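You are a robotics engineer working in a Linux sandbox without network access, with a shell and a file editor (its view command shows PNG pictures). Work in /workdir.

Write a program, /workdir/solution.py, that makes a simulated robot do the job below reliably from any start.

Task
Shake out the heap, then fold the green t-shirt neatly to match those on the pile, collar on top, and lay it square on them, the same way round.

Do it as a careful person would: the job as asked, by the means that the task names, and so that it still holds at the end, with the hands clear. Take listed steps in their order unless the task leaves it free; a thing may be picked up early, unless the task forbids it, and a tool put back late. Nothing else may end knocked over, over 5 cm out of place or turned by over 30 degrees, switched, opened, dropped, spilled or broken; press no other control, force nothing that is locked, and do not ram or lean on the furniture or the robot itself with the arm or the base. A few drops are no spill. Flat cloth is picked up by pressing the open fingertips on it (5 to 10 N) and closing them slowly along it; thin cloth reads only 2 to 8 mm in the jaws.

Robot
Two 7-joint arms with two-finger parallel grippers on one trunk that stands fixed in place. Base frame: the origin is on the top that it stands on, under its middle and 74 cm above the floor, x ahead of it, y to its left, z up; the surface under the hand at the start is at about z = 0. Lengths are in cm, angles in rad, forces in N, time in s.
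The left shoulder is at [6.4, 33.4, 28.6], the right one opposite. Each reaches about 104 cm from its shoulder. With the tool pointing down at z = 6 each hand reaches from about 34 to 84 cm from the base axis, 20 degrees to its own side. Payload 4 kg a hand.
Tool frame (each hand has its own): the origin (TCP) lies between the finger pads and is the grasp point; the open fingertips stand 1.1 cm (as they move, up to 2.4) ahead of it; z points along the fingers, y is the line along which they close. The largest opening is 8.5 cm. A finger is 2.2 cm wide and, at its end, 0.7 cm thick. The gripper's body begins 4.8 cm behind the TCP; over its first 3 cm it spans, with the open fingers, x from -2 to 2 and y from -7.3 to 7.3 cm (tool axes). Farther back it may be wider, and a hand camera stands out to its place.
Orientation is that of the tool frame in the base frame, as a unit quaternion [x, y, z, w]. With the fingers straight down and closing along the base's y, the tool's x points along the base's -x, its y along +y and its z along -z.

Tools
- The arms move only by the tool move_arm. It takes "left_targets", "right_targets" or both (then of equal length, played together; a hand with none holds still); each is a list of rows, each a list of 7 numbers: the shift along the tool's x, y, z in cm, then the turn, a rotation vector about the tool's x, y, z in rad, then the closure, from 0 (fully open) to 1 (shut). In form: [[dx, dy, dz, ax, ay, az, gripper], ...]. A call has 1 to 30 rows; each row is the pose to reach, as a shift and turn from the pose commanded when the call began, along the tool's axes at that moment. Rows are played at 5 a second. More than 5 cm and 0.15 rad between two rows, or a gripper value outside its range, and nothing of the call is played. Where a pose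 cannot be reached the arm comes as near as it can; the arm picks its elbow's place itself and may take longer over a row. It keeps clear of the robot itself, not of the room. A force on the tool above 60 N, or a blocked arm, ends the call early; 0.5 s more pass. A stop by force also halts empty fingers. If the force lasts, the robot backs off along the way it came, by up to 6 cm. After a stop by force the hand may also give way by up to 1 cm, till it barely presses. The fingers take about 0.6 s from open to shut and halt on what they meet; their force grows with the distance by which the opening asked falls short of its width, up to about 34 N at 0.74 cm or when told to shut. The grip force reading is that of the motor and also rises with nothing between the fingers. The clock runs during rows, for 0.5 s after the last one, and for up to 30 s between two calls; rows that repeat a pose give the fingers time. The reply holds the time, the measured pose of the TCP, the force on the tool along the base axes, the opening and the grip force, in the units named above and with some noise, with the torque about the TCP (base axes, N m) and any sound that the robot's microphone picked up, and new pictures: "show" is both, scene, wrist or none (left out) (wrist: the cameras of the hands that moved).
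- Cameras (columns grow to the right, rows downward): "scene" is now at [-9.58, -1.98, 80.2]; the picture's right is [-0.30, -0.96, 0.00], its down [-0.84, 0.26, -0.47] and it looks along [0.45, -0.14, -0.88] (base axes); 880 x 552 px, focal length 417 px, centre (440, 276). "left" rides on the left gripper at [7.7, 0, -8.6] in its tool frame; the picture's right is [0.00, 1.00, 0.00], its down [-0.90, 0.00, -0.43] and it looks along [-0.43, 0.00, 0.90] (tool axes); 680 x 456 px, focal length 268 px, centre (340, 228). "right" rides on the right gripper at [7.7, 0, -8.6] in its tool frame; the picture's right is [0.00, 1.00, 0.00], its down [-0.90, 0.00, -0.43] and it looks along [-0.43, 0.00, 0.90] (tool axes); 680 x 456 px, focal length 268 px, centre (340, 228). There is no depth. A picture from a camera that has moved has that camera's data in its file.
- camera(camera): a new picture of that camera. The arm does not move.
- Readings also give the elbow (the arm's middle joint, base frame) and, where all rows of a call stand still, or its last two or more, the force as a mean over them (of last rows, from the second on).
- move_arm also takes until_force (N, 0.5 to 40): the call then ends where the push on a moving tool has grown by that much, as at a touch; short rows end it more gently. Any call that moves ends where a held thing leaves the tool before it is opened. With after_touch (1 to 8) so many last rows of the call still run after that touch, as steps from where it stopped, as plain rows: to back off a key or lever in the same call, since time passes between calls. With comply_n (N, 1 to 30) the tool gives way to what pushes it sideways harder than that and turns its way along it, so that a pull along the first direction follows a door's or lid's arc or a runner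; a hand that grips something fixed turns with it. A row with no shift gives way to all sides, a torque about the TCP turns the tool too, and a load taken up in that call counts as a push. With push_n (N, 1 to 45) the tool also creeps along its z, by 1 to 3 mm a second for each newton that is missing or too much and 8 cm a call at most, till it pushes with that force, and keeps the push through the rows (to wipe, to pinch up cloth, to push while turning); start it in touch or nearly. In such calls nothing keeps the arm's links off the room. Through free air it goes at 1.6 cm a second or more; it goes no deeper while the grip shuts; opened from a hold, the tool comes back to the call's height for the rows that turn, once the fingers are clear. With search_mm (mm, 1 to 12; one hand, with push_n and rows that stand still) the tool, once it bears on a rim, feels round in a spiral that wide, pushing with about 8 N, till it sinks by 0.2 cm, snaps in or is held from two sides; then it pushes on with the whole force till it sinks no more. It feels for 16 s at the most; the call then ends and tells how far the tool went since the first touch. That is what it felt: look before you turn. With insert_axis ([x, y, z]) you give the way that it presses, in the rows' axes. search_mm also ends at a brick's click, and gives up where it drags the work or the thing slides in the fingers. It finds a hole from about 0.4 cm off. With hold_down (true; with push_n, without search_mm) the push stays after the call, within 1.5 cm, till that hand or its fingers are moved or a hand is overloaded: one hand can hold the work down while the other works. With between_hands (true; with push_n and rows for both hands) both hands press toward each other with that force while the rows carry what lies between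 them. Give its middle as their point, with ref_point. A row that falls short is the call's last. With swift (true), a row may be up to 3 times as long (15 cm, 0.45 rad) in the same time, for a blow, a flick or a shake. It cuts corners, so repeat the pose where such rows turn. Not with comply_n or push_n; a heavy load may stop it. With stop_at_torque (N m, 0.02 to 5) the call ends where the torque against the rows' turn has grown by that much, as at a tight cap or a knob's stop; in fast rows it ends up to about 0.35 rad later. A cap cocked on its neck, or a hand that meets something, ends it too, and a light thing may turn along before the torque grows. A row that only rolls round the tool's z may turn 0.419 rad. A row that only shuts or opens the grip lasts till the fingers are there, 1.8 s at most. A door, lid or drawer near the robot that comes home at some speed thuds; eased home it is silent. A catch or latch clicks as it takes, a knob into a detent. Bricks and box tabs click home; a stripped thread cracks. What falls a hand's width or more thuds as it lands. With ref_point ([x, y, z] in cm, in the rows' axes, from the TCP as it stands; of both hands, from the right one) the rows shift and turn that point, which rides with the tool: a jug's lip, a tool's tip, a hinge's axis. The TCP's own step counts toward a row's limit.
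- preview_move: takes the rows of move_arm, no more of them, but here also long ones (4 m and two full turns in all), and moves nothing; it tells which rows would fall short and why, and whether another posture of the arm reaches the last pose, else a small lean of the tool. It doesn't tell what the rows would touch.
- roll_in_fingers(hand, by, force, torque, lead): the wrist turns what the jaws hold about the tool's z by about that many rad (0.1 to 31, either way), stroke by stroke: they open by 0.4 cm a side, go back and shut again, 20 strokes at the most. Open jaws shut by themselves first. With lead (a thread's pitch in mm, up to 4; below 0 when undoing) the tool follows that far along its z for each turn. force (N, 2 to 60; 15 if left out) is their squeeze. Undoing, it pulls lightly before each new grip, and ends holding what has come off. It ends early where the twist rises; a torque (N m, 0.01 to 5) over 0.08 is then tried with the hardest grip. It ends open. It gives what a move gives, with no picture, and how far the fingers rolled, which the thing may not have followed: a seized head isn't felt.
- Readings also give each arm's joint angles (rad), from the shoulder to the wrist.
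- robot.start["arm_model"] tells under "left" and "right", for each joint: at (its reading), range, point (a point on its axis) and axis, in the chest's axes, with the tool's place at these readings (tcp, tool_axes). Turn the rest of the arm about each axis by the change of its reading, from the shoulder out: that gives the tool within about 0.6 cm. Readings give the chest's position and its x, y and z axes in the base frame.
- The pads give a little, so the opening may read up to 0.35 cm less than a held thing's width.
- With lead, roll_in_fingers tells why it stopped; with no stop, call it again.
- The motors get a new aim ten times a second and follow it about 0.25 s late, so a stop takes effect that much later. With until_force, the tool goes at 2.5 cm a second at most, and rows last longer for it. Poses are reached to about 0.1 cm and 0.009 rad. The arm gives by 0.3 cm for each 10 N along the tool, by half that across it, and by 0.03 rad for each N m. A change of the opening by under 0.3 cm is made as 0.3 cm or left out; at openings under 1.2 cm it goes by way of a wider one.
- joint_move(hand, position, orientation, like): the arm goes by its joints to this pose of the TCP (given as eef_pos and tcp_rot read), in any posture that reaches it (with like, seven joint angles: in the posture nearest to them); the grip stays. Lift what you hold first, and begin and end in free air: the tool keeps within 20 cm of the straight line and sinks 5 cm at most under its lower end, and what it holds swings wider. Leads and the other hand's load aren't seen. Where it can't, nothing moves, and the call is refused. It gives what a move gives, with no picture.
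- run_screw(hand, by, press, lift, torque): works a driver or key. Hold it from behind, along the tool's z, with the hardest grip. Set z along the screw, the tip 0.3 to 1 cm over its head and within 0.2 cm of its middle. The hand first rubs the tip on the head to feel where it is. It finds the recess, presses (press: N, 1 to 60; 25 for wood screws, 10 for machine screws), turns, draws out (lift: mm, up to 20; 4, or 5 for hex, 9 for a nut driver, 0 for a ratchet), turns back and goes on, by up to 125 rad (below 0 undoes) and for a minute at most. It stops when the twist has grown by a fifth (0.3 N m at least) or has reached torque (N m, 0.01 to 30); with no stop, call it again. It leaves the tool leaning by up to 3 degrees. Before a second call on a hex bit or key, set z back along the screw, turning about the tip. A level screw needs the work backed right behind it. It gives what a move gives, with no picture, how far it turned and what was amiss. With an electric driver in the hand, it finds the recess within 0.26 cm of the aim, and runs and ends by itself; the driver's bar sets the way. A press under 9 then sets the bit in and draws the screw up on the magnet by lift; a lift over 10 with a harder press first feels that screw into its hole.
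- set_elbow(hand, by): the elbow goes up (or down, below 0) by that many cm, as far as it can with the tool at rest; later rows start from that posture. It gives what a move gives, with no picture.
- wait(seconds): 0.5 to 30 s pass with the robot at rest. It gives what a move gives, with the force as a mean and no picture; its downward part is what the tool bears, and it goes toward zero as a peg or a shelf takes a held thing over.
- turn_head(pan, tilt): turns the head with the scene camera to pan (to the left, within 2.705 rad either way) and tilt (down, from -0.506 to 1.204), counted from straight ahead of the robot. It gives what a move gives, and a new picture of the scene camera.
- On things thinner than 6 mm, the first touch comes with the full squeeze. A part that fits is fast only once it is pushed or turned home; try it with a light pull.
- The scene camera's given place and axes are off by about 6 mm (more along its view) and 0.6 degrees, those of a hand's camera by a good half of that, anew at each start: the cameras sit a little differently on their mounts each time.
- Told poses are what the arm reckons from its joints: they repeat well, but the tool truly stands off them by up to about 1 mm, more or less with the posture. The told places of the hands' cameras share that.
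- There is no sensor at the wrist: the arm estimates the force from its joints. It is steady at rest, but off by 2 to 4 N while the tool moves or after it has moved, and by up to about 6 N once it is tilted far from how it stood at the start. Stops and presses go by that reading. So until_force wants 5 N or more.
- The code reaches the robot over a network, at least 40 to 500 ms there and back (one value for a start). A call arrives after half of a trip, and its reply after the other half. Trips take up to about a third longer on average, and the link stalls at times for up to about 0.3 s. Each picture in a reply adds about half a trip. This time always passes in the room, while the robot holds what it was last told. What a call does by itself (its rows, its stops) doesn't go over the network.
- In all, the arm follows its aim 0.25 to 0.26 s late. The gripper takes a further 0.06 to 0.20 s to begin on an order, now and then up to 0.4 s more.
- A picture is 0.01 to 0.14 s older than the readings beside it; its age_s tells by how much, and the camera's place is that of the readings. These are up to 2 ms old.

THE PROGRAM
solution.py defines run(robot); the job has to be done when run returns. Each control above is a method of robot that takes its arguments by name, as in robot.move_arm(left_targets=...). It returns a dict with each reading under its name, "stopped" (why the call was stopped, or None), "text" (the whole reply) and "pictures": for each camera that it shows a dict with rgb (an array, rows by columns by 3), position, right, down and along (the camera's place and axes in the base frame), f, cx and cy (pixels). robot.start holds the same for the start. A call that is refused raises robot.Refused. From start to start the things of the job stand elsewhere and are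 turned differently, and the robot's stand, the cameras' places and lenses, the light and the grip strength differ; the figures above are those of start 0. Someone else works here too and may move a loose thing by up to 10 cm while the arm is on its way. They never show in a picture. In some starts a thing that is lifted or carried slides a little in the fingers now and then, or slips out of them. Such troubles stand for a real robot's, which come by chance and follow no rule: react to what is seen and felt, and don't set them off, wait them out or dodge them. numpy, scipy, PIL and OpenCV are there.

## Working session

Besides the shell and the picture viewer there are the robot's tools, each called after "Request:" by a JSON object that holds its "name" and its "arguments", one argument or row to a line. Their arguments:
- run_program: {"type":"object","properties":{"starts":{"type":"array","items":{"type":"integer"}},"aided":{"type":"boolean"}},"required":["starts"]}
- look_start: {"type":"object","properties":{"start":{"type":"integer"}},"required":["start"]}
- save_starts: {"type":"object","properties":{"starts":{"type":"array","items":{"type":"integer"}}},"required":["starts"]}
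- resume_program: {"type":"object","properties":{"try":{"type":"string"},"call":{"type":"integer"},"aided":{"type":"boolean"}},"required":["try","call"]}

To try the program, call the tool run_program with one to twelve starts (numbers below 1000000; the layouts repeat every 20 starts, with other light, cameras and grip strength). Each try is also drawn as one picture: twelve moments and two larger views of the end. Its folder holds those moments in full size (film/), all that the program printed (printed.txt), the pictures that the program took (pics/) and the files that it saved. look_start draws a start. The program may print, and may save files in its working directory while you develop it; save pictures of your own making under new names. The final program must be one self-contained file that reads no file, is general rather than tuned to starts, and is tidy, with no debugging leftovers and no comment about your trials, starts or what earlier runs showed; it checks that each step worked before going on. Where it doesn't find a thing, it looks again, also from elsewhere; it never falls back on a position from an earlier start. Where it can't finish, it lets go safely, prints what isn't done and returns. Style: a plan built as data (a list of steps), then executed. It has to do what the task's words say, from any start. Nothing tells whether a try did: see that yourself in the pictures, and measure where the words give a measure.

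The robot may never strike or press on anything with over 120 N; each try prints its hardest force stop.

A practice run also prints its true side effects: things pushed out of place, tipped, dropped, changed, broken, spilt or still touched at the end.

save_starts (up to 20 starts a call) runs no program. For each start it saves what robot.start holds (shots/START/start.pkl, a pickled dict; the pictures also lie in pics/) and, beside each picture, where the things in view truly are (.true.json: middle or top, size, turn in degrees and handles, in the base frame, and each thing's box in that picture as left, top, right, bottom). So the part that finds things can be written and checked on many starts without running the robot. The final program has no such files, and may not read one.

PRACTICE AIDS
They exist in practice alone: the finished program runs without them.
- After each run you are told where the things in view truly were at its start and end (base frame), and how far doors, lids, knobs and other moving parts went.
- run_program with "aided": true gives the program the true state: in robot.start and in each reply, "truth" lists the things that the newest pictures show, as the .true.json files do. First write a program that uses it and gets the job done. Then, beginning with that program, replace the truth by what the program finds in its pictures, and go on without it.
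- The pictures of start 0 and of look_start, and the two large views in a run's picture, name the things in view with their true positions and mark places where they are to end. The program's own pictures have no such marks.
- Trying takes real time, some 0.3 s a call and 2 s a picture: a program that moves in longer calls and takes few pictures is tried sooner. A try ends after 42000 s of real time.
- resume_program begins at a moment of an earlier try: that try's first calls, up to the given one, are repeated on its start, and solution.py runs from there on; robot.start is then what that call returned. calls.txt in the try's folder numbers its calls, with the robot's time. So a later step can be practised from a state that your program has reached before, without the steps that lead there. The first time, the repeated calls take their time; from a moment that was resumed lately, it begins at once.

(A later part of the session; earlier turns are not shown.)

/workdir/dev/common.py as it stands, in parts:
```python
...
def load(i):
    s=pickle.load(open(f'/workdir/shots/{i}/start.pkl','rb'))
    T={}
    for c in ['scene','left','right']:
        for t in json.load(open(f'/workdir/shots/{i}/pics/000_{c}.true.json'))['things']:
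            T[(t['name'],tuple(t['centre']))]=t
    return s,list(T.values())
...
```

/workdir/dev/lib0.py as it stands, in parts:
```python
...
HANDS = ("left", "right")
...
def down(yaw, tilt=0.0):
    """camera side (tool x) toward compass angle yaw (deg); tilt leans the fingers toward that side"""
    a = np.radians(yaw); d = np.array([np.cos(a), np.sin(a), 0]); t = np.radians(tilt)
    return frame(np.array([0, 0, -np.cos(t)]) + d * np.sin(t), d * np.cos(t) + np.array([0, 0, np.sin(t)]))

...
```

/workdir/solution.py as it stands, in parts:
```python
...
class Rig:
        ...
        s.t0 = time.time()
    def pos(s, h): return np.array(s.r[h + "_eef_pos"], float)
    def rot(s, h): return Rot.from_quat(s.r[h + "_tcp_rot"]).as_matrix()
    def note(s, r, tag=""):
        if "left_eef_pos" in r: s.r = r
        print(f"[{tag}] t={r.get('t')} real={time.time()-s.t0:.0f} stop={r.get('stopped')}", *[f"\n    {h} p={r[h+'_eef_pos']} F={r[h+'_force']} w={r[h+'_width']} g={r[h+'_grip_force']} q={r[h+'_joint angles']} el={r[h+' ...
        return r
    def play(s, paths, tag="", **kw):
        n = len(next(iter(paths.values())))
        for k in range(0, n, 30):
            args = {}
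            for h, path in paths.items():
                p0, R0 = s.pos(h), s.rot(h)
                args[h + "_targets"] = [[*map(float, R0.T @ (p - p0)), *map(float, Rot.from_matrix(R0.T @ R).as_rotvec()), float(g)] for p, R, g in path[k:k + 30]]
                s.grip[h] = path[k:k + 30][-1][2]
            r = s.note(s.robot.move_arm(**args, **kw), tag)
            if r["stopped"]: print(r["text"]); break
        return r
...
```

View /workdir/pics/v.png

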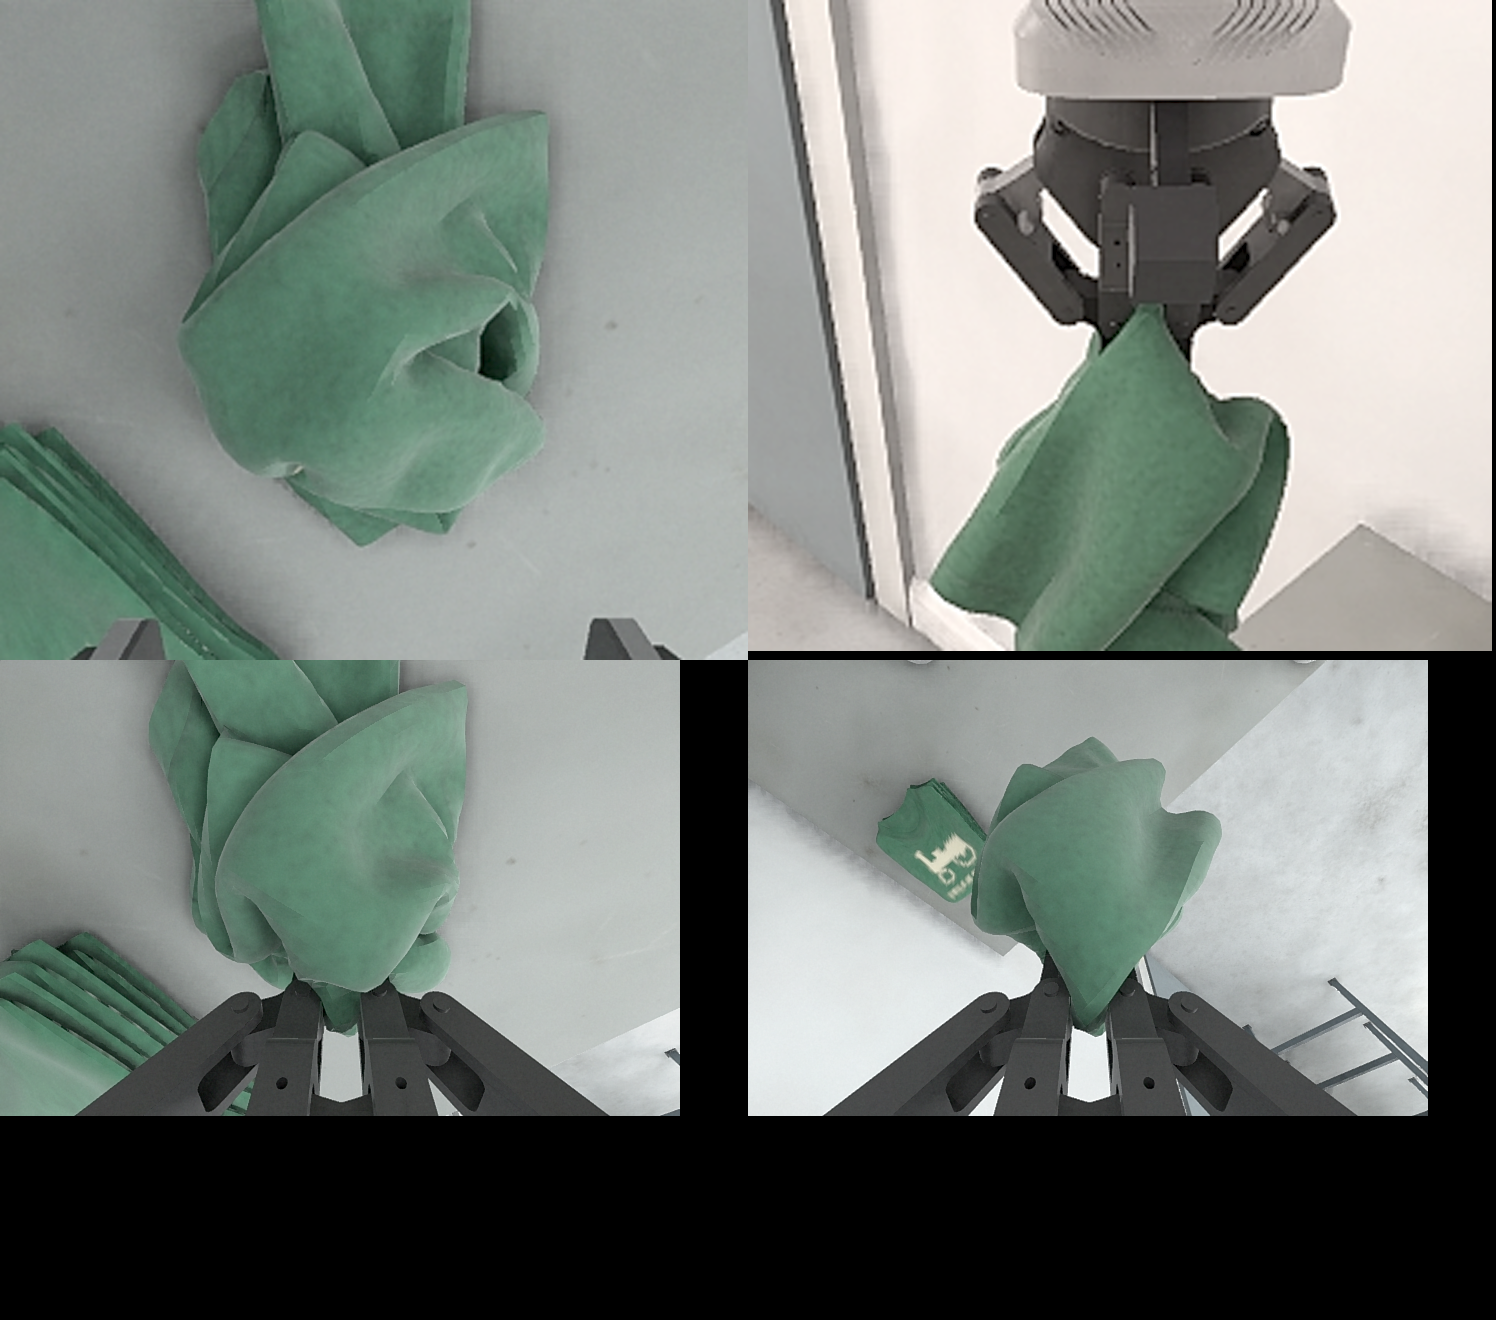

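```bash
cd /workdir/dev; cat > kin.py <<'E'
import numpy as np
from scipy.spatial.transform import Rotation as Rot
def rodr(a,t):
    K=np.array([[0,-a[2],a[1]],[a[2],0,-a[0]],[-a[1],a[0],0]]); return np.eye(3)+np.sin(t)*K+(1-np.cos(t))*K@K
class Arm:
    def __init__(s,start,h):
        m=start['arm_model'][h]; c=np.array(start['chest position'])
        s.at=np.array(m['at']); s.rng=np.array(m['range']); s.pt=np.array(m['point'])+c; s.ax=np.array(m['axis']); s.ax/=np.linalg.norm(s.ax,axis=1)[:,None]
        s.tcp=np.array(m['tcp'])+c; s.R0=Rot.from_matrix(np.array(m['tool_axes']).T).as_matrix()
    def fk(s,q):
        R=np.eye(3); t=np.zeros(3); P=[];A=[]
        for i in range(7):
            P.append(R@s.pt[i]+t); A.append(R@s.ax[i])
            Ri=rodr(s.ax[i],q[i]-s.at[i]); t=t+R@(s.pt[i]-Ri@s.pt[i]); R=R@Ri
        return R@s.tcp+t,R@s.R0,np.array(P),np.array(A)
    def step(s,q,p,R,it=12):
        q=np.array(q,float)
        for _ in range(it):
            p0,R0,P,A=s.fk(q)
            e=np.r_[(p-p0)/100,Rot.from_matrix(R@R0.T).as_rotvec()*.3]
            if np.abs(e).max()<1e-4: break
            J=np.vstack([np.cross(A,(p0-P)/100).T,A.T*.3])
            dq=J.T@np.linalg.solve(J@J.T+1e-4*np.eye(6),e)
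            q=np.clip(q+dq*min(1,.3/np.abs(dq).max()),s.rng[:,0],s.rng[:,1])
        return q,np.linalg.norm(e)*100
    def track(s,q,p,R):
        p0,R0,_,_=s.fk(q); w=Rot.from_matrix(R0.T@R).as_rotvec(); p=np.array(p,float)
        n=int(max(np.linalg.norm(p-p0)/3,np.linalg.norm(w)/.1))+1; worst=0; ev=1e9
        for t in np.arange(1,n+1)/n:
            q,e=s.step(q,p0+(p-p0)*t,R0@Rot.from_rotvec(w*t).as_matrix()); worst=max(worst,e)
            P=s.fk(q)[2]; ev=min(ev,(P[3,0]+P[3,1])/2**.5)
        return q,worst,ev
E
python3 - <<'E'
from common import *; from kin import *; from lib0 import *
np.set_printoptions(precision=2,suppress=True)
s,T=load(0)
A={h:Arm(s,h) for h in HANDS}
q=A['right'].at
print(A['right'].track(q,[35,-45,40],down(180)))
q=A['left'].at
for p in ([28.3,-17.7,20],[27.3,-16.7,6.5],[27,-8,30],[33.5,-3.8,50.3]):
    q,e,ev=A['left'].track(q,p,down(180)); print(q,e)
print('left')
for p,R in (([25,-15,20],down(260)),([25,-15,20],down(310)),([25,-5,45],down(300)),([25,-5,70],down(300,45)),([25,-5,80],down(300,60)),([25,-5,10],down(300,45)),([25,-5,10],down(300,70))):
    q,e,ev=A['left'].track(q,p,R); print(p,q,round(e,2),A['left'].fk(q)[2][[3,5]].ravel())
print('right'); q=A['right'].at
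for p,R in (([35,-30,32],down(120)),([25,-15,20],down(60)),([25,-5,45],down(60)),([25,-5,70],down(60,45)),([25,-5,80],down(60,60)),([25,-5,60],down(60,45)),([25,-5,40],down(60,45)),([25,-5,25],down(60,45)),([25,-5,10],down(60,45)),([25,-5,10],down(100,45)),([25,-5,10],down(110,70)),([25,-5,25],down(110,80))):
    q,e,ev=A['right'].track(q,p,R); print(p,q,round(e,2),A['right'].fk(q)[2][[3,5]].ravel(),round(ev))
E
```

```text
(array([ 0.23, -0.02,  0.61,  1.58,  0.01,  1.58, -2.75]), np.float64(0.0005228620495924308), np.float64(-19.881305706036823))
[ 1.15  0.66 -0.01  1.26  0.01  1.22  1.98] 0.0011408757730435697
[ 1.16  0.8  -0.01  1.48  0.01  0.86  1.97] 0.00033764306258901865
[ 1.09  0.37 -0.01  1.42  0.    1.35  2.04] 0.00036658404921548974
[ 0.94  0.44  0.04  0.64 -0.02  2.04  2.22] 0.6325540807632204
left
[25, -15, 20] [ 1.34  0.58  0.25  1.42 -0.15  1.16  0.67] 0.0 [ 11.81  10.53  63.71  25.02 -14.99  50.95]
[25, -15, 20] [ 1.47  0.6   0.47  1.43 -0.28  1.18 -0.09] 0.01 [  9.05   9.19  63.17  25.02 -14.98  50.95]
[25, -5, 45] [ 1.42  0.29  0.5   1.08 -0.14  1.8   0.07] 0.0 [ 8.45 20.76 68.79 25.02 -4.98 75.95]
[25, -5, 70] [ 1.63 -0.08  0.38  0.9   0.16  1.54 -0.13] 0.0 [ 6.77 35.9  70.57 14.08 13.96 91.89]
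[25, -5, 80] [ 1.65 -0.1   0.33  0.74  0.26  1.46 -0.15] 0.0 [ 6.89 36.73 70.5  11.62 18.22 95.48]
[25, -5, 10] [-1.35 -0.84 -2.07  2.53  0.66 -1.06 -0.85] 5.31 [-2.49  2.39 56.23 15.53 11.66 32.19]
[25, -5, 10] [-1.5  -1.49 -2.4   2.53 -0.13 -2.04 -0.93] 13.1 [ 1.57 -8.76 31.61 14.89 14.94 15.81]
right
[35, -30, 32] [ 0.17 -0.03  0.07  1.85  0.    1.32 -3.05] 36.93 [  4.73 -33.76  70.66  35.   -30.16  62.95] -21
[25, -15, 20] [-2.26 -1.57 -0.16  2.   -0.25  2.04 -3.05] 28.18 [ 32.28  -0.12  28.57  27.83 -13.58  56.64] -21
[25, -5, 45] [-2.36 -0.4  -0.3   0.03 -0.45  2.04 -3.05] 75.37 [ 17.45 -20.94  67.27  26.3  -13.55  96.52] -2
[25, -5, 70] [-2.19 -0.27 -2.47  0.07 -0.46  2.04 -3.05] 91.56 [ 11.43 -22.46  69.01  18.34 -14.37  98.61] -16
[25, -5, 80] [-3.05  0.42 -3.05  1.09 -1.02  1.6  -3.05] 82.53 [-11.24 -32.68  67.02   8.26 -32.77  91.68] -31
[25, -5, 60] [-3.05  1.   -2.96  2.04 -1.15  1.6  -3.05] 74.7 [-29.28 -34.27  51.55  -2.02 -36.25  67.09] -45
[25, -5, 40] [-3.05  0.94 -2.98  2.53 -1.06  1.47 -3.05] 61.58 [-27.91 -34.15  53.53   3.52 -33.75  52.79] -46
[25, -5, 25] [-3.05  1.16 -2.92  2.53 -0.99  1.37 -3.05] 67.11 [-32.58 -34.56  45.38  -1.75 -35.15  51.51] -48
[25, -5, 10] [-3.05  1.47 -2.83  2.53 -0.86  1.33 -3.05] 76.85 [-35.81 -34.86  33.13  -8.1  -37.38  47.77] -50
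[25, -5, 10] [-2.8  -0.6  -2.92  2.53 -1.55  0.91 -3.05] 21.54 [ 28.05 -23.24  63.15  29.17 -26.49  31.89] -50
[25, -5, 10] [-3.05 -1.   -2.95  2.35 -1.27  1.31 -2.89] 0.07 [ 41.29 -28.09  51.09  34.94 -32.3   20.58] 5
[25, -5, 25] [-2.91 -0.71 -2.69  2.36 -1.12  1.71 -3.05] 2.28 [ 32.4  -25.    60.45  35.41 -33.65  30.37] 5
```

```bash
cd /workdir/dev; cat > lib0.py <<'E'
import time
import numpy as np
import cv2
from scipy.spatial.transform import Rotation as Rot

HANDS = ("left", "right")
BASE = {"left": np.array([6., 33.]), "right": np.array([6., -33.])}
UP = np.array([0, 0, 1.])

def unit(v):
    v = np.asarray(v, float)
    return v / np.linalg.norm(v)
def wrap(a): return (a + 180) % 360 - 180
def az(v): return np.degrees(np.arctan2(v[1], v[0]))
def heading(a): return np.array([np.cos(np.radians(a)), np.sin(np.radians(a)), 0])
def xyz(p, z): return np.array([p[0], p[1], z], float)

def down(yaw, tilt=0.0, toward=None):
    """camera side (tool x) toward yaw (deg); tilt leans the fingers toward `toward`"""
    x = heading(yaw); R = np.column_stack([x, np.cross(-UP, x), -UP])
    return Rot.from_rotvec(np.radians(tilt) * np.cross(heading(yaw if toward is None else toward), UP)).as_matrix() @ R
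def split(R):
    z = R[:, 2]; axis = np.cross(-UP, z); n = np.linalg.norm(axis)
    lean = axis / n * np.arctan2(n, -z[2]) if n > 1e-9 else np.zeros(3)
    return lean, az(Rot.from_rotvec(-lean).apply(R[:, 0]))
def blend(h, a, b, t):
    (p0, R0, g0), (p1, R1, g1) = a, b
    (l0, y0), (l1, y1) = split(R0), split(R1)
    a0, a1 = az(p0[:2] - BASE[h]), az(p1[:2] - BASE[h])
    turn = wrap(y1 - a1) - wrap(y0 - a0) + wrap(a1 - a0)
    if abs(wrap(turn)) < 20: turn = wrap(turn)
    return p0 + (p1 - p0) * t, Rot.from_rotvec(l0 + (l1 - l0) * t).as_matrix() @ down(y0 + turn * t), float(g0 + (g1 - g0) * t)
def jaw_yaw(h, p, line):
    """the yaw nearest to outward whose jaws close along that compass line"""
    out = az(np.array(p[:2]) - BASE[h])
    return min((line + 90, line - 90), key=lambda y: abs(wrap(y - out)))
def tip(w): return 2.4 - 5.7 * (0.9947 - np.sqrt(1 - (w / 11.4 - 0.103) ** 2))

class Rig:
    def __init__(s, robot):
        s.robot = robot; s.r = robot.start
        s.grip = {h: 0.0 if s.r[h + "_width"] > 8 else (1.0 if s.r[h + "_width"] < 1.5 else 1 - s.r[h + "_width"] / 8.5) for h in HANDS}
        s.t0 = time.time(); s.truth = s.r.get("truth")
    def pos(s, h): return np.array(s.r[h + "_eef_pos"], float)
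    def rot(s, h): return Rot.from_quat(s.r[h + "_tcp_rot"]).as_matrix()
    def shirt(s): return [t for t in s.truth if "club" in t["name"]][0]
    def note(s, r, tag="", hands=()):
        if "left_eef_pos" in r: s.r = r
        print(f"[{tag}] t={r.get('t')} real={time.time()-s.t0:.0f} stop={r.get('stopped')}", *[f"\n    {h} p={r[h+'_eef_pos']} F={r[h+'_force']} w={r[h+'_width']} g={r[h+'_grip_force']} q={r[h+'_joint angles']}" for h in hands if h+'_eef_pos' in r])
        for l in r["text"].split("\n"):
            if not l.startswith(("left_", "right_", "t:", "chest", "head", "left joints", "right joints")): print("    !", l)
        if r.get("truth") and any("club" in t["name"] for t in r["truth"]):
            s.truth = r["truth"]; t = s.shirt(); print("    T", t["centre"], t["own_corners"], t["neck"], t["lies_open"])
        return r
    def play(s, paths, tag="", **kw):
        n = len(next(iter(paths.values())))
        for k in range(0, n, 30):
            args = {}
            for h, path in paths.items():
                p0, R0 = s.pos(h), s.rot(h)
                args[h + "_targets"] = [[*map(float, R0.T @ (p - p0)), *map(float, Rot.from_matrix(R0.T @ R).as_rotvec()), float(g)] for p, R, g in path[k:k + 30]]
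                s.grip[h] = path[k:k + 30][-1][2]
            r = s.note(s.robot.move_arm(**args, **kw), tag, paths)
            if r["stopped"]: break
        return r
    def go(s, step=4.7, turn=0.14, tag="", hold=0, **kw):
        ways = {h: kw.pop(h) for h in HANDS if h in kw}
        ways = {h: (w if isinstance(w, list) else [w]) for h, w in ways.items()}
        cur = {h: (s.pos(h), s.rot(h), s.grip[h]) for h in ways}
        paths = {h: [] for h in ways}
        for k in range(len(next(iter(ways.values())))):
            nxt = {}; n = 1
            for h in ways:
                w = tuple(ways[h][k]) + (None,) * 3
                nxt[h] = tuple(c if v is None else np.asarray(v, float) for c, v in zip(cur[h], w))
                Rs = [blend(h, cur[h], nxt[h], t)[1] for t in np.linspace(0, 1, 9)]
                ang = 8 * max(Rot.from_matrix(a.T @ b).magnitude() for a, b in zip(Rs, Rs[1:]))
                n = max(n, int(np.ceil(max(np.linalg.norm(nxt[h][0] - cur[h][0]) / step, ang / turn))), w[3] or 1)
            for h in ways:
                paths[h] += [blend(h, cur[h], nxt[h], t) for t in np.arange(1, n + 1) / n]
            cur = nxt
        for h in ways: paths[h] += [paths[h][-1]] * hold
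        return s.play(paths, tag, **kw)
    def fast(s, **kw): return s.go(step=11, turn=0.33, swift=True, **kw)
    def look(s, cam):
        return s.note(s.robot.camera(camera=cam), "cam")["pictures"][cam]
    def head(s, pan, tilt):
        return s.note(s.robot.turn_head(pan=pan, tilt=tilt), "head")["pictures"]["scene"]
E
cat > p2.py <<'E'
def run(robot):
    g = Rig(robot)
    t = g.shirt(); c = np.array(t["centre"])
    k = {27.8: 0, 28.4: 1 if c[1] < -11 else 2}.get(round(c[0], 1), 0)
    g.fast(right=([40, -35, 42], down(0)), left=(xyz(c, 30), down(300)))
    if k == 0:
        for a in (20, 110, 200, 290):
            g.fast(left=(xyz(c + 6 * heading(a), 20), down(a)), hold=1, show="wrist")
        g.fast(left=([22, 5, 22], down(0)), hold=1, show="wrist")
        g.fast(left=([25, 10, 30], down(300)), right=([43, -28, 22], down(-30)), hold=1, show="wrist")
        g.fast(right=([40, -35, 42], down(0)))
    corner = np.array(t["own_corners"][[2, 3, 0][k]])
    inward = unit(xyz(c - corner, 0))
    w, line, inset = [(4, 90, 3), (5, 0, 1.0), (7, 90, 2)][k]
    p = corner + inset * inward
    R = down(jaw_yaw("left", p, az(inward) + line))
    g.fast(left=(xyz(p, 18), R, 1 - w / 8.5), hold=1, show="wrist")
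    g.go(left=(xyz(p, tip(w) + 1.0),), tag="down")
    g.go(left=[(None, None, None, 2), (None, None, 1, 6)], hold=1, push_n=7, tag="pinch", show="wrist")
    g.go(left=[(xyz(p, 30),), ([28, -3, 72], down(300, 50))], right=[([45, -30, 42], down(30)), ([48, -27, 38], down(130, 60))], tag="lift", hold=2, show="both")
    g.head(0, 0.7)
    if k == 0:
        g.fast(left=[([28, -3, 62],), ([28, -3, 72],), ([28, -3, 72],), ([28, -3, 62],), ([28, -3, 62],), ([28, -3, 72],), ([28, -3, 72],)], hold=2, tag="shake", show="both")
        g.look("right")
E
cat lib0.py p2.py > ../solution.py
cat > fake.py <<'E'
"""kinematics-only stand-in for dry runs"""
import sys, numpy as np
from common import *; from kin import *
class Refused(Exception): pass
class Fake:
    Refused=Refused
    def __init__(s,i):
        s.start,T=load(i); s.start['truth']=T; s.A={h:Arm(s.start,h) for h in('left','right')}; s.q={h:s.A[h].at.copy() for h in s.A}; s.t=0; s.g={h:0 for h in s.A}
    def reply(s,text=''):
        r=dict(s.start); r['t']=round(s.t,1); r['text']=text or 't: 0'; r.pop('truth')
        for h in s.A:
            p,R,P,_=s.A[h].fk(s.q[h]); r[h+'_eef_pos']=p.round(2).tolist(); r[h+'_tcp_rot']=Rot.from_matrix(R).as_quat().tolist(); r[h+'_joint angles']=s.q[h].round(2).tolist(); r[h+'_width']=max(.4,8.5*(1-s.g[h]))
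        return r
    def move_arm(s,swift=False,**kw):
        txt=[]
        for h in s.A:
            rows=kw.get(h+'_targets')
            if not rows: continue
            n=len(rows); assert n<=30
            p0,R0,_,_=s.A[h].fk(s.q[h]); lp,lR=p0,R0
            for k,r in enumerate(rows):
                p=p0+R0@r[:3]; R=R0@Rot.from_rotvec(r[3:6]).as_matrix(); assert 0<=r[6]<=1
                assert np.linalg.norm(p-lp)<=(15 if swift else 5) and Rot.from_matrix(lR.T@R).magnitude()<=(.45 if swift else .15),(h,k)
                lp,lR=p,R; s.q[h],e,ev=s.A[h].track(s.q[h],p,R); s.g[h]=r[6]
                if e>.4: txt.append(f'{h} row {k} short {e:.1f} q={s.q[h].round(2)}')
                if ev<-27: txt.append(f'{h} row {k} elbow v {ev:.1f}')
        s.t+=n*.2+.8
        return s.reply('\n'.join(txt))
    def camera(s,camera): s.t+=.5; return s.reply()
    def turn_head(s,pan,tilt): s.t+=1.5; return s.reply()
    def wait(s,seconds): s.t+=seconds; return s.reply()
if __name__=='__main__':
    sys.path.insert(0,'/workdir'); import solution
    for i in sys.argv[1:]: print('=====',i); solution.run(Fake(int(i)))
E
python3 fake.py 1 7 16 | cut -c1-200 | grep -v "^\[" | awk '{$3="";$4=$4; print}' | grep -E "!|=====|Error|assert"; python3 fake.py 1 | tail -20
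```

```text
===== 1  
! right  16 short 1.1 q=[-0.32 0.65 -0.26 0.98 -0.42 2.04 1.77]
! right  17 short 1.6 q=[-0.38 0.7 -0.37 0.96 -0.42 2.04 1.84]
! right  18 short 1.8 q=[-0.43 0.76 -0.49 0.94 -0.4 2.04 1.89]
! right  19 short 1.8 q=[-0.48 0.82 -0.62 0.92 -0.38 2.04 1.95]
! right  20 short 1.7 q=[-0.51 0.89 -0.73 0.91 -0.36 2.04 2. ]
! right  21 short 1.4 q=[-0.53 0.9 -0.77 0.91 -0.34 2.04 1.98]
! right  22 short 1.2 q=[-0.53 0.91 -0.8 0.91 -0.32 2.04 1.97]
===== 7  
! right  13 short 0.8 q=[ 0.04 0.51 0.37 1.05 -0.52 2.04 1.65]
! right  14 short 1.7 q=[-0.05 0.55 0.24 1.03 -0.52 2.04 1.72]
! right  15 short 2.2 q=[-0.15 0.59 0.08 1. -0.51 2.04 1.78]
! right  16 short 2.4 q=[-0.25 0.63 -0.09 0.98 -0.49 2.04 1.83]
! right  17 short 2.5 q=[-0.33 0.69 -0.26 0.96 -0.46 2.04 1.88]
! right  18 short 2.4 q=[-0.4 0.75 -0.43 0.94 -0.43 2.04 1.92]
! right  19 short 2.2 q=[-0.46 0.82 -0.57 0.92 -0.4 2.04 1.97]
! right  20 short 2.0 q=[-0.51 0.88 -0.71 0.91 -0.37 2.04 2.02]
! right  21 short 1.6 q=[-0.52 0.9 -0.75 0.91 -0.35 2.04 1.99]
! right  22 short 1.3 q=[-0.53 0.9 -0.79 0.91 -0.33 2.04 1.98]
===== 16  
! right  16 short 0.7 q=[-0.35 0.65 -0.33 0.97 -0.39 2.04 1.74]
! right  17 short 1.3 q=[-0.4 0.71 -0.42 0.95 -0.4 2.04 1.82]
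! right  18 short 1.6 q=[-0.44 0.77 -0.53 0.94 -0.39 2.04 1.88]
! right  19 short 1.6 q=[-0.48 0.83 -0.64 0.92 -0.37 2.04 1.94]
! right  20 short 1.6 q=[-0.52 0.89 -0.75 0.91 -0.35 2.04 1.99]
! right  21 short 1.3 q=[-0.53 0.9 -0.79 0.91 -0.33 2.04 1.98]
! right  22 short 1.1 q=[-0.54 0.91 -0.82 0.91 -0.31 2.04 1.96]
[] t=19.2 real=0 stop=None 
    left p=[19.88, -9.85, 18.0] F=[0.0, 0.0, 0.0] w=4.0 g=0.0 q=[1.7, 0.52, 0.66, 1.71, -0.36, 1.04, -0.8]
[down] t=20.8 real=0 stop=None 
    left p=[19.87, -9.86, 3.25] F=[0.0, 0.0, 0.0] w=4.0 g=0.0 q=[1.59, 0.76, 0.5, 1.85, -0.56, 0.68, -0.64]
[pinch] t=23.4 real=0 stop=None 
    left p=[19.87, -9.86, 3.25] F=[0.0, 0.0, 0.0] w=0.4 g=0.0 q=[1.59, 0.76, 0.5, 1.85, -0.56, 0.68, -0.64]
[lift] t=28.8 real=0 stop=None 
    left p=[28.0, -3.0, 72.0] F=[0.0, 0.0, 0.0] w=0.4 g=0.0 q=[1.95, -0.17, 0.63, 0.94, 0.28, 1.47, -0.13] 
    right p=[48.71, -26.64, 37.72] F=[0.0, 0.0, 0.0] w=8.5 g=0.0 q=[-0.53, 0.91, -0.8, 0.91, -0.32, 2.04, 1.97]
    ! right row 16 short 1.1 q=[-0.32  0.65 -0.26  0.98 -0.42  2.04  1.77]
    ! right row 17 short 1.6 q=[-0.38  0.7  -0.37  0.96 -0.42  2.04  1.84]
    ! right row 18 short 1.8 q=[-0.43  0.76 -0.49  0.94 -0.4   2.04  1.89]
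    ! right row 19 short 1.8 q=[-0.48  0.82 -0.62  0.92 -0.38  2.04  1.95]
    ! right row 20 short 1.7 q=[-0.51  0.89 -0.73  0.91 -0.36  2.04  2.  ]
    ! right row 21 short 1.4 q=[-0.53  0.9  -0.77  0.91 -0.34  2.04  1.98]
    ! right row 22 short 1.2 q=[-0.53  0.91 -0.8   0.91 -0.32  2.04  1.97]
[head] t=30.3 real=0 stop=None
[shake] t=32.9 real=0 stop=None 
    left p=[28.0, -3.0, 72.0] F=[0.0, 0.0, 0.0] w=0.4 g=0.0 q=[1.97, -0.17, 0.64, 0.94, 0.29, 1.47, -0.13]
[cam] t=33.4 real=0 stop=None
```

```bash
cd /workdir/dev; cat > p2.py <<'E'
def run(robot):
    g = Rig(robot)
    t = g.shirt(); c = np.array(t["centre"])
    k = {27.8: 1, 28.4: 0 if c[1] < -11 else 2}.get(round(c[0], 1), 0)
    g.fast(right=([40, -35, 40], down(0)), left=(xyz(c, 30), down(300)))
    if k == 0:
        for a in (20, 90, 200, 290):
            g.fast(left=(xyz(c + 6 * heading(a), 20), down(a)), hold=1, show="wrist")
        g.fast(left=([25, 5, 22], down(0)), hold=1, show="wrist")
        g.fast(left=([35, 15, 30], down(300)), right=([45, -30, 22], down(-30)), hold=1, show="wrist")
    corner = np.array(t["own_corners"][[2, 3, 0][k]])
    inward = unit(xyz(c - corner, 0))
    w, line, inset = [(4, 90, 3), (5, 0, 1.0), (7, 90, 2)][k]
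    p = corner + inset * inward
    R = down(jaw_yaw("right", p, az(inward) + line))
    g.fast(left=[([45, 20, 38], down(330)), ([50, 22, 42], down(45, 55, 225))], right=[(xyz(p, 30), R, 1 - w / 8.5), (xyz(p, 18),)], hold=1, show="wrist")
    g.go(right=(xyz(p, tip(w) + 1.0),), tag="down")
    g.go(right=[(None, None, None, 2), (None, None, 1, 6)], hold=1, push_n=7, tag="pinch", show="wrist")
    g.go(right=[(xyz(p, 30),), ([28, -3, 73], down(55, 45))], tag="lift", hold=2)
    g.look("left")
    g.head(0, 0.7)
    if k == 0:
        g.fast(right=[([28, -3, 63],), ([28, -3, 73],), ([28, -3, 73],), ([28, -3, 63],), ([28, -3, 63],), ([28, -3, 73],), ([28, -3, 73],)], hold=2, tag="shake", show="both")
        g.look("left")
E
cat lib0.py p2.py > ../solution.py
python3 - <<'E'
s=open('fake.py').read()
s=s.replace("                if ev<-27","                P=s.A[h].fk(s.q[h])[2]; uu=max((P[:,0]-P[:,1]).max(),p[0]-p[1])/2**.5\n                if uu>63: txt.append(f'{h} row {k} u {uu:.1f}')\n                if ev<-27")
open('fake.py','w').write(s)
E
python3 fake.py 1 7 16 | cut -c1-200 | grep -E "!|=====|Error|assert"; python3 fake.py 7 | tail -20
```

```text
===== 1
    ! right row 0 u 65.0
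    ! right row 1 u 63.7
    ! left row 7 short 3.1 q=[ 0.2   0.58  0.44  0.94 -0.62  2.04 -0.23]
    ! left row 8 short 5.5 q=[-0.14  0.71 -0.18  0.77 -0.51  2.04 -0.74]
    ! left row 9 short 8.1 q=[-0.31  0.92 -0.75  0.6  -0.34  2.04 -1.29]
    ! left row 10 short 7.0 q=[-0.34  0.95 -0.93  0.61 -0.23  2.04 -1.35]
===== 7
    ! left row 5 short 3.3 q=[ 0.2   0.58  0.45  0.94 -0.63  2.04 -0.23]
    ! left row 6 short 5.6 q=[-0.14  0.71 -0.18  0.77 -0.51  2.04 -0.74]
    ! left row 7 short 8.1 q=[-0.31  0.92 -0.75  0.6  -0.34  2.04 -1.29]
    ! left row 8 short 7.1 q=[-0.34  0.95 -0.93  0.61 -0.22  2.04 -1.35]
    ! right row 0 elbow v -28.4
    ! right row 1 elbow v -27.3
    ! right row 3 elbow v -28.3
    ! right row 4 elbow v -28.3
    ! right row 5 elbow v -27.2
===== 16
    ! right row 0 u 64.8
    ! right row 1 u 63.5
    ! left row 6 short 3.1 q=[ 0.2   0.58  0.44  0.94 -0.62  2.04 -0.23]
    ! left row 7 short 5.5 q=[-0.14  0.71 -0.18  0.77 -0.51  2.04 -0.74]
    ! left row 8 short 8.1 q=[-0.31  0.92 -0.75  0.6  -0.34  2.04 -1.29]
    ! left row 9 short 7.1 q=[-0.34  0.95 -0.93  0.61 -0.23  2.04 -1.35]
    ! left row 5 short 3.3 q=[ 0.2   0.58  0.45  0.94 -0.63  2.04 -0.23]
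    ! left row 6 short 5.6 q=[-0.14  0.71 -0.18  0.77 -0.51  2.04 -0.74]
    ! left row 7 short 8.1 q=[-0.31  0.92 -0.75  0.6  -0.34  2.04 -1.29]
    ! left row 8 short 7.1 q=[-0.34  0.95 -0.93  0.61 -0.22  2.04 -1.35]
[down] t=20.2 real=0 stop=None 
    right p=[21.07, -8.75, 3.25] F=[0.0, 0.0, 0.0] w=4.0 g=0.0 q=[1.1, 0.53, 0.11, 2.38, -0.25, 0.24, -1.15]
[pinch] t=22.8 real=0 stop=None 
    right p=[21.07, -8.75, 3.25] F=[0.0, 0.0, 0.0] w=0.4 g=0.0 q=[1.1, 0.53, 0.11, 2.38, -0.25, 0.24, -1.15]
[lift] t=27.6 real=0 stop=None 
    right p=[28.0, -3.0, 73.0] F=[0.0, 0.0, 0.0] w=0.4 g=0.0 q=[1.55, -0.13, 0.42, 0.8, 0.16, 1.68, -0.06]
[cam] t=28.1 real=0 stop=None
[head] t=29.6 real=0 stop=None
[shake] t=32.2 real=0 stop=None 
    right p=[27.99, -3.0, 73.0] F=[0.0, 0.0, 0.0] w=0.4 g=0.0 q=[1.57, -0.14, 0.43, 0.8, 0.17, 1.68, -0.07]
    ! right row 0 elbow v -28.4
    ! right row 1 elbow v -27.3
    ! right row 3 elbow v -28.3
    ! right row 4 elbow v -28.3
    ! right row 5 elbow v -27.2
[cam] t=32.7 real=0 stop=None
```

```bash
cd /workdir/dev; cat > t.py <<'E'
from fake import *; from lib0 import *
for w in ([([36,22,40],down(330)),([33,26,45],down(260,70))],[([36,22,40],down(330)),([30,26,45],down(265,80))],[([36,22,40],down(330)),([38,24,35],down(250,70))],[([36,22,40],down(330)),([40,22,30],down(245,75))],[([36,22,40],down(330)),([30,26,52],down(265,80))]):
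    f=Fake(7); g=Rig(f); g.fast(left=w); print(f.A['left'].fk(f.q['left'])[2][[3,5]].round())
E
python3 t.py
```

```text
[] t=3.6 real=0 stop=None 
    left p=[34.6, 26.48, 43.38] F=[0.0, 0.0, 0.0] w=8.5 g=0.1 q=[-0.24, 0.26, 0.45, 1.79, -0.87, 2.04, 2.43]
    ! left row 12 short 0.5 q=[ 0.13  0.19  0.79  1.74 -0.81  2.04  2.16]
    ! left row 13 short 3.4 q=[-0.24  0.26  0.45  1.79 -0.87  2.04  2.43]
[[16. 36. 69.]
 [38. 55. 56.]]
[] t=3.6 real=0 stop=None 
    left p=[31.52, 26.47, 42.83] F=[0.0, 0.0, 0.0] w=8.5 g=0.1 q=[-0.43, 0.25, 0.36, 1.98, -0.87, 2.04, 2.55]
    ! left row 12 short 2.1 q=[ 0.1   0.18  0.89  1.9  -0.84  2.04  2.28]
    ! left row 13 short 3.9 q=[-0.43  0.25  0.36  1.98 -0.87  2.04  2.55]
[[15. 38. 69.]
 [33. 56. 50.]]
[] t=3.6 real=0 stop=None 
    left p=[37.97, 23.99, 34.99] F=[0.0, 0.0, 0.0] w=8.5 g=0.1 q=[-0.11, 0.54, 0.45, 1.73, -0.86, 2.03, 2.66]
[[28. 36. 64.]
 [48. 51. 46.]]
[] t=3.6 real=0 stop=None 
    left p=[39.97, 21.99, 29.99] F=[0.0, 0.0, 0.0] w=8.5 g=0.1 q=[-0.15, 0.72, 0.29, 1.67, -0.87, 1.98, 2.71]
[[33. 38. 60.]
 [53. 49. 38.]]
[] t=3.6 real=0 stop=None 
    left p=[34.5, 27.37, 48.45] F=[0.0, 0.0, 0.0] w=8.5 g=0.1 q=[-0.57, 0.16, 0.19, 1.82, -0.98, 2.04, 2.28]
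    ! left row 12 short 5.6 q=[ 0.07  0.1   0.81  1.76 -0.91  2.04  2.06]
    ! left row 13 short 8.4 q=[-0.57  0.16  0.19  1.82 -0.98  2.04  2.28]
[[12. 37. 70.]
 [33. 57. 58.]]
```

```bash
cd /workdir/dev; sed -i 's/left=\[(\[45, 20, 38\], down(330)), (\[50, 22, 42\], down(45, 55, 225))\]/left=[([38, 22, 38], down(20)), ([37, 26, 40], down(72, 60, 252))]/; s/\[28, -3, 63\]/[30, -1, 65]/g; s/\[28, -3, 73\]/[30, -1, 74]/g' p2.py; cat lib0.py p2.py > ../solution.py; python3 fake.py 1 7 16 | cut -c1-200 | grep -E "!|=====|Error|assert"
```

```text
===== 1
    ! right row 0 u 65.0
    ! right row 1 u 63.7
    ! left row 9 short 2.0 q=[ 0.01  0.39  0.65  1.65 -0.81  2.04 -0.61]
    ! left row 10 short 1.0 q=[-0.03  0.38  0.58  1.64 -0.81  2.04 -0.63]
===== 7
    ! left row 9 short 2.0 q=[ 0.01  0.39  0.65  1.64 -0.81  2.04 -0.61]
    ! left row 10 short 1.0 q=[-0.03  0.38  0.58  1.64 -0.81  2.04 -0.63]
===== 16
    ! right row 0 u 64.8
    ! right row 1 u 63.5
    ! left row 9 short 2.0 q=[ 0.01  0.39  0.65  1.64 -0.81  2.04 -0.61]
    ! left row 10 short 1.0 q=[-0.03  0.38  0.58  1.64 -0.81  2.04 -0.63]
```

```bash
cd /workdir/dev; sed -i 's/(\[37, 26, 40\], down(72, 60, 252))/([36, 26, 36], down(74, 57, 254))/' p2.py; cat lib0.py p2.py > ../solution.py; python3 fake.py 1 7 16 | cut -c1-200 | grep -E "!|=====|Error|assert"
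```

```text
===== 1
    ! right row 0 u 65.0
    ! right row 1 u 63.7
    ! left row 9 short 0.8 q=[ 0.23  0.45  0.98  1.77 -0.8   2.04 -0.43]
===== 7
    ! left row 9 short 0.7 q=[ 0.23  0.45  0.97  1.77 -0.8   2.04 -0.43]
===== 16
    ! right row 0 u 64.8
    ! right row 1 u 63.5
    ! left row 9 short 0.7 q=[ 0.23  0.45  0.97  1.77 -0.8   2.04 -0.43]
```

Request:
{"name": "run_program", "arguments": {
  "starts": [7,1,16],
  "aided": true
}}

```text
start 7: the program ran to its end; ended at 43 s after 15 calls; force stops 0; side effects: ts shirt is still touched; picture: runs/003_start7/film.png
truly, at the start (base frame, cm): green club t-shirt middle [28.4, -11.8, 3.4], its own corners (two of the hem, then the upper outer ends) [[33.9, -6.1, 0.1], [29.3, -11.6, 0.1], [18.3, -7.6, 0.1], [37.5, -14.0, 0.1]], the middle of its top edge [20.3, -15.8, 0.8], 20% lying open; folded green t-shirt middle [46.0, -32.2, 5.2], turned 152.0 degrees; folded green t-shirt middle [45.3, -33.1, 3.1], turned 153.0 degrees; folded green t-shirt middle [46.2, -33.0, 1.0], turned 151.0 degrees
truly, at the end (base frame, cm): green club t-shirt middle [33.7, 2.7, 61.2], its own corners (two of the hem, then the upper outer ends) [[23.6, 4.7, 58.5], [27.2, 2.8, 64.8], [29.7, -0.1, 70.3], [36.9, 9.4, 37.5]], the middle of its top edge [28.5, -2.2, 55.8], 13% lying open
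1], [29.3, -11.6, 0.1], [18.3, -7.6, 0.1], [37.5, -14.0, 0.1]] [20.3, -15.8, 0.8] 0.2
[] t=18.3 real=61 stop=None 
    left p=[35.1, 14.99, 30.01] F=[-0.3, -1.0, 0.5] w=8.52 g=0.1 q=[0.646, 0.099, 0.105, 1.778, -0.01, 1.265, 0.51] 
    right p=[45.07, -30.03, 22.0] F=[0.3, -0.5, 0.4] w=8.52 g=0.0 q=[-0.283, 0.328, -0.466, 1.803, 0.171, 1.045, -0.768]
    T [28.4, -11.8, 3.4] [[33.9, -6.1, 0.1], [29.3, -11.6, 0.1], [18.3, -7.6, 0.1], [37.5, -14.0, 0.1]] [20.3, -15.8, 0.8] 0.2
[] t=21.6 real=71 stop=None 
    left p=[35.99, 25.93, 36.07] F=[-0.8, 1.2, -0.4] w=8.52 g=0.2 q=[0.173, 0.414, 0.874, 1.773, -0.792, 2.014, -0.478] 
    right p=[21.09, -8.77, 18.03] F=[0.2, -1.0, 1.2] w=4.04 g=0.1 q=[0.267, 0.218, -0.859, 2.166, 0.222, 0.843, -1.662]
    T [28.4, -11.8, 3.4] [[33.9, -6.1, 0.1], [29.3, -11.6, 0.1], [18.3, -7.6, 0.1], [37.5, -14.0, 0.1]] [20.3, -15.8, 0.8] 0.2
[down] t=23.2 real=100 stop=None 
    right p=[21.03, -8.77, 3.25] F=[0.8, -0.2, -0.2] w=4.04 g=0.5 q=[0.728, 0.574, -0.375, 2.367, 0.716, 0.307, -2.138]
    T [28.1, -11.8, 3.2] [[33.9, -6.1, 0.1], [29.3, -11.6, 0.1], [18.4, -7.4, 0.1], [37.5, -14.0, 0.1]] [20.2, -16.0, 0.8] 0.2
[pinch] t=31.6 real=471 stop=None 
    right p=[21.03, -8.77, 2.9] F=[-1.9, -0.4, 6.8] w=0.68 g=6.2 q=[0.74, 0.583, -0.358, 2.368, 0.723, 0.293, -2.14]
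    T [27.8, -11.6, 3.0] [[33.9, -6.1, 0.1], [29.1, -11.5, 0.1], [19.1, -6.6, 0.2], [37.5, -14.0, 0.1]] [19.8, -15.4, 0.6] 0.19
[lift] t=36.4 real=561 stop=None 
    right p=[29.92, -1.06, 73.74] F=[-1.0, -1.3, 0.5] w=0.32 g=40.7 q=[0.34, -0.016, -0.506, 0.667, -0.086, 1.703, 0.063]
    T [33.6, 2.4, 60.9] [[23.7, 4.2, 58.2], [27.1, 2.6, 64.6], [29.6, -0.2, 70.0], [36.5, 8.6, 37.2]] [28.4, -2.7, 55.7] 0.12
[cam] t=None real=566 stop=None
    ! taken
    T [33.7, 2.5, 60.9] [[23.8, 4.2, 58.1], [27.1, 2.6, 64.6], [29.6, -0.2, 69.9], [36.3, 9.0, 37.2]] [28.7, -2.7, 55.6] 0.13
[head] t=38.0 real=598 stop=None
    T [33.8, 2.6, 60.9] [[23.8, 4.4, 58.1], [27.2, 2.7, 64.5], [29.6, -0.2, 69.9], [37.1, 9.4, 37.3]] [28.6, -2.4, 55.5] 0.13
[shake] t=42.4 real=682 stop=None 
    right p=[29.97, -0.96, 74.08] F=[0.5, -1.1, 0.3] w=0.32 g=40.7 q=[0.328, 0.002, -0.55, 0.635, -0.058, 1.721, 0.049]
    T [33.7, 2.7, 61.2] [[23.7, 4.8, 58.4], [27.3, 2.8, 64.8], [29.7, -0.1, 70.3], [37.1, 9.4, 37.5]] [28.4, -2.0, 55.8] 0.13
[cam] t=None real=687 stop=None
    ! taken
    T [33.7, 2.6, 61.2] [[23.6, 4.6, 58.5], [27.2, 2.8, 64.8], [29.7, -0.1, 70.3], [37.0, 9.4, 37.5]] [28.5, -2.2, 55.8] 0.13

start 1: the program ran to its end; ended at 22 s after 7 calls; force stops 0; side effects: ts shirt is still touched; picture: runs/003_start1/film.png
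truly, at the start (base frame, cm): green club t-shirt middle [27.8, -10.8, 3.4], its own corners (two of the hem, then the upper outer ends) [[31.5, -3.8, 0.1], [28.5, -10.3, 0.1], [16.9, -9.5, 0.1], [37.1, -10.4, 0.1]], the middle of its top edge [21.0, -16.8, 0.8], 20% lying open; folded green t-shirt middle [45.5, -28.1, 5.2], turned 150.0 degrees; folded green t-shirt middle [44.9, -29.1, 3.1], turned 151.0 degrees; folded green t-shirt middle [45.8, -29.0, 1.0], turned 148.0 degrees
truly, at the end (base frame, cm): green club t-shirt middle [31.5, 1.8, 52.8], its own corners (two of the hem, then the upper outer ends) [[34.6, -2.6, 47.9], [32.9, 6.0, 32.1], [33.3, 0.8, 32.3], [33.8, 1.9, 66.4]], the middle of its top edge [25.0, 0.1, 52.9], 12% lying open
[] t=3.2 real=9 stop=None 
    left p=[27.7, -10.77, 29.98] F=[0.8, -1.1, 0.8] w=8.53 g=0.0 q=[1.737, 0.611, 1.143, 1.342, -0.548, 1.52, 0.401] 
    right p=[40.03, -34.99, 40.03] F=[1.2, -1.5, -2.0] w=8.53 g=0.1 q=[-1.056, 0.195, -1.211, 1.471, 0.187, 1.595, -0.141]
    T [27.8, -10.8, 3.4] [[31.5, -3.8, 0.1], [28.5, -10.3, 0.1], [16.9, -9.5, 0.1], [37.1, -10.4, 0.1]] [21.0, -16.8, 0.8] 0.2
[] t=6.8 real=20 stop=None 
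    left p=[36.23, 25.96, 36.0] F=[-0.7, -0.8, 0.2] w=8.53 g=0.0 q=[0.204, 0.447, 0.93, 1.761, -0.801, 2.051, -0.452] 
    right p=[36.05, -10.37, 17.96] F=[2.6, -0.3, 0.2] w=4.99 g=0.0 q=[-0.171, 0.649, -1.243, 1.902, 0.688, 1.11, 0.265]
    T [27.8, -10.8, 3.4] [[31.5, -3.8, 0.1], [28.5, -10.3, 0.1], [16.9, -9.5, 0.1], [37.1, -10.4, 0.1]] [21.0, -16.8, 0.8] 0.2
[down] t=9.0 real=64 stop=None 
    right p=[36.1, -10.45, 3.2] F=[0.7, -0.3, 1.0] w=4.99 g=0.0 q=[0.03, 0.866, -0.916, 2.063, 1.033, 0.771, -0.002]
    T [28.1, -11.0, 2.6] [[31.4, -3.6, 0.2], [28.3, -10.3, 0.1], [16.9, -9.5, 0.1], [37.1, -10.4, 0.1]] [20.9, -16.9, 0.8] 0.2
[pinch] t=13.6 real=352 stop=None 
    right p=[36.07, -10.36, 2.95] F=[-0.7, -0.8, 6.4] w=0.35 g=38.2 q=[0.037, 0.866, -0.906, 2.07, 1.045, 0.757, -0.012]
    T [29.2, -10.8, 2.5] [[31.5, -3.5, 0.2], [28.6, -10.1, 0.2], [17.1, -9.6, 0.1], [38.0, -10.5, 0.1]] [21.4, -17.1, 1.0] 0.21
[lift] t=18.9 real=473 stop=None 
    right p=[30.23, -0.74, 73.69] F=[4.8, -3.1, 1.1] w=0.32 g=38.2 q=[-1.056, -0.065, -1.632, 0.634, -0.319, 1.74, 0.187]
    T [31.4, 1.8, 52.8] [[34.5, -2.5, 47.9], [32.5, 6.3, 32.1], [33.1, 0.9, 32.3], [33.8, 1.9, 66.4]] [24.9, 0.2, 53.0] 0.12
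[cam] t=None real=483 stop=None
    ! taken
    T [31.6, 1.7, 52.8] [[34.6, -2.6, 48.0], [33.0, 6.0, 32.1], [33.4, 0.8, 32.3], [33.8, 1.8, 66.5]] [25.0, 0.1, 52.9] 0.12
[head] t=21.4 real=518 stop=None
    T [31.5, 1.8, 52.8] [[34.6, -2.6, 47.9], [32.8, 6.1, 32.1], [33.3, 0.8, 32.3], [33.8, 1.9, 66.4]] [25.0, 0.1, 52.9] 0.12

start 16: the program ran to its end; ended at 20 s after 7 calls; force stops 0; side effects: ts shirt is still touched; picture: runs/003_start16/film.png
truly, at the start (base frame, cm): green club t-shirt middle [28.4, -9.5, 3.4], its own corners (two of the hem, then the upper outer ends) [[34.6, -4.3, 0.1], [29.4, -9.3, 0.1], [18.9, -4.1, 0.1], [37.2, -12.6, 0.1]], the middle of its top edge [19.9, -12.5, 0.8], 20% lying open; folded green t-shirt middle [40.4, -26.4, 5.2], turned 143.0 degrees; folded green t-shirt middle [39.9, -27.7, 3.1], turned 144.0 degrees; folded green t-shirt middle [40.6, -27.5, 1.0], turned 141.0 degrees
truly, at the end (base frame, cm): green club t-shirt middle [30.3, -2.4, 62.2], its own corners (two of the hem, then the upper outer ends) [[31.6, 1.0, 72.5], [27.0, 4.3, 54.1], [33.5, -5.5, 41.4], [35.8, 3.7, 59.1]], the middle of its top edge [25.2, -5.1, 53.8], 10% lying open
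[] t=3.1 real=8 stop=None 
    left p=[28.4, -9.46, 29.98] F=[0.9, 0.6, 1.4] w=8.51 g=0.0 q=[1.728, 0.59, 1.143, 1.374, -0.531, 1.506, 0.424] 
    right p=[39.95, -35.02, 40.0] F=[0.7, -2.0, -0.4] w=8.51 g=0.1 q=[-1.14, 0.278, -1.407, 1.473, 0.274, 1.618, -0.241]
    T [28.4, -9.5, 3.4] [[34.6, -4.3, 0.1], [29.4, -9.3, 0.1], [18.9, -4.1, 0.1], [37.2, -12.6, 0.1]] [19.9, -12.5, 0.8] 0.2
[] t=6.6 real=21 stop=None 
    left p=[36.13, 25.97, 36.07] F=[1.3, 0.6, 1.9] w=8.51 g=0.1 q=[0.216, 0.445, 0.949, 1.765, -0.801, 2.053, -0.442] 
    right p=[33.13, -5.51, 17.99] F=[0.6, -1.6, 0.9] w=7.07 g=0.1 q=[0.021, 0.627, -1.162, 1.866, 0.641, 1.096, -0.738]
    T [28.4, -9.5, 3.4] [[34.6, -4.3, 0.1], [29.4, -9.3, 0.1], [18.9, -4.1, 0.1], [37.2, -12.6, 0.1]] [19.9, -12.5, 0.8] 0.2
[down] t=8.3 real=65 stop=None 
    right p=[33.12, -5.61, 2.62] F=[0.8, -1.8, 1.1] w=7.07 g=0.3 q=[0.222, 0.859, -0.846, 2.032, 0.986, 0.74, -1.011]
    T [28.9, -9.5, 2.8] [[34.4, -4.3, 0.1], [29.3, -9.3, 0.1], [18.9, -4.1, 0.1], [37.2, -12.6, 0.1]] [19.9, -12.5, 0.8] 0.19
[pinch] t=13.4 real=419 stop=None 
    right p=[33.21, -5.53, 3.04] F=[2.0, -2.7, 6.6] w=1.48 g=25.3 q=[0.229, 0.846, -0.846, 2.03, 0.979, 0.747, -1.011]
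    T [28.7, -8.9, 2.8] [[33.9, -4.6, 0.2], [28.5, -9.0, 0.2], [18.7, -4.2, 0.1], [36.4, -10.1, 0.1]] [19.9, -12.6, 0.8] 0.18
[lift] t=17.9 real=555 stop=None 
    right p=[30.19, -1.48, 73.78] F=[3.7, -3.4, -1.9] w=1.4 g=25.3 q=[-0.478, 0.143, -1.792, 0.66, 0.354, 1.717, -0.106]
    T [30.4, -2.4, 62.2] [[31.6, 1.0, 72.5], [27.1, 4.3, 54.1], [33.9, -5.5, 41.5], [36.1, 4.6, 59.4]] [25.4, -5.1, 53.8] 0.1
[cam] t=None real=561 stop=None
    ! taken
    T [30.3, -2.4, 62.2] [[31.6, 1.0, 72.5], [26.8, 4.4, 54.2], [33.4, -5.5, 41.4], [35.5, 3.7, 59.1]] [25.2, -5.1, 53.8] 0.1
[head] t=19.8 real=603 stop=None
    T [30.3, -2.4, 62.2] [[31.6, 1.0, 72.5], [27.0, 4.3, 54.1], [33.5, -5.5, 41.4], [35.7, 3.2, 59.1]] [25.2, -5.1, 53.8] 0.1
```

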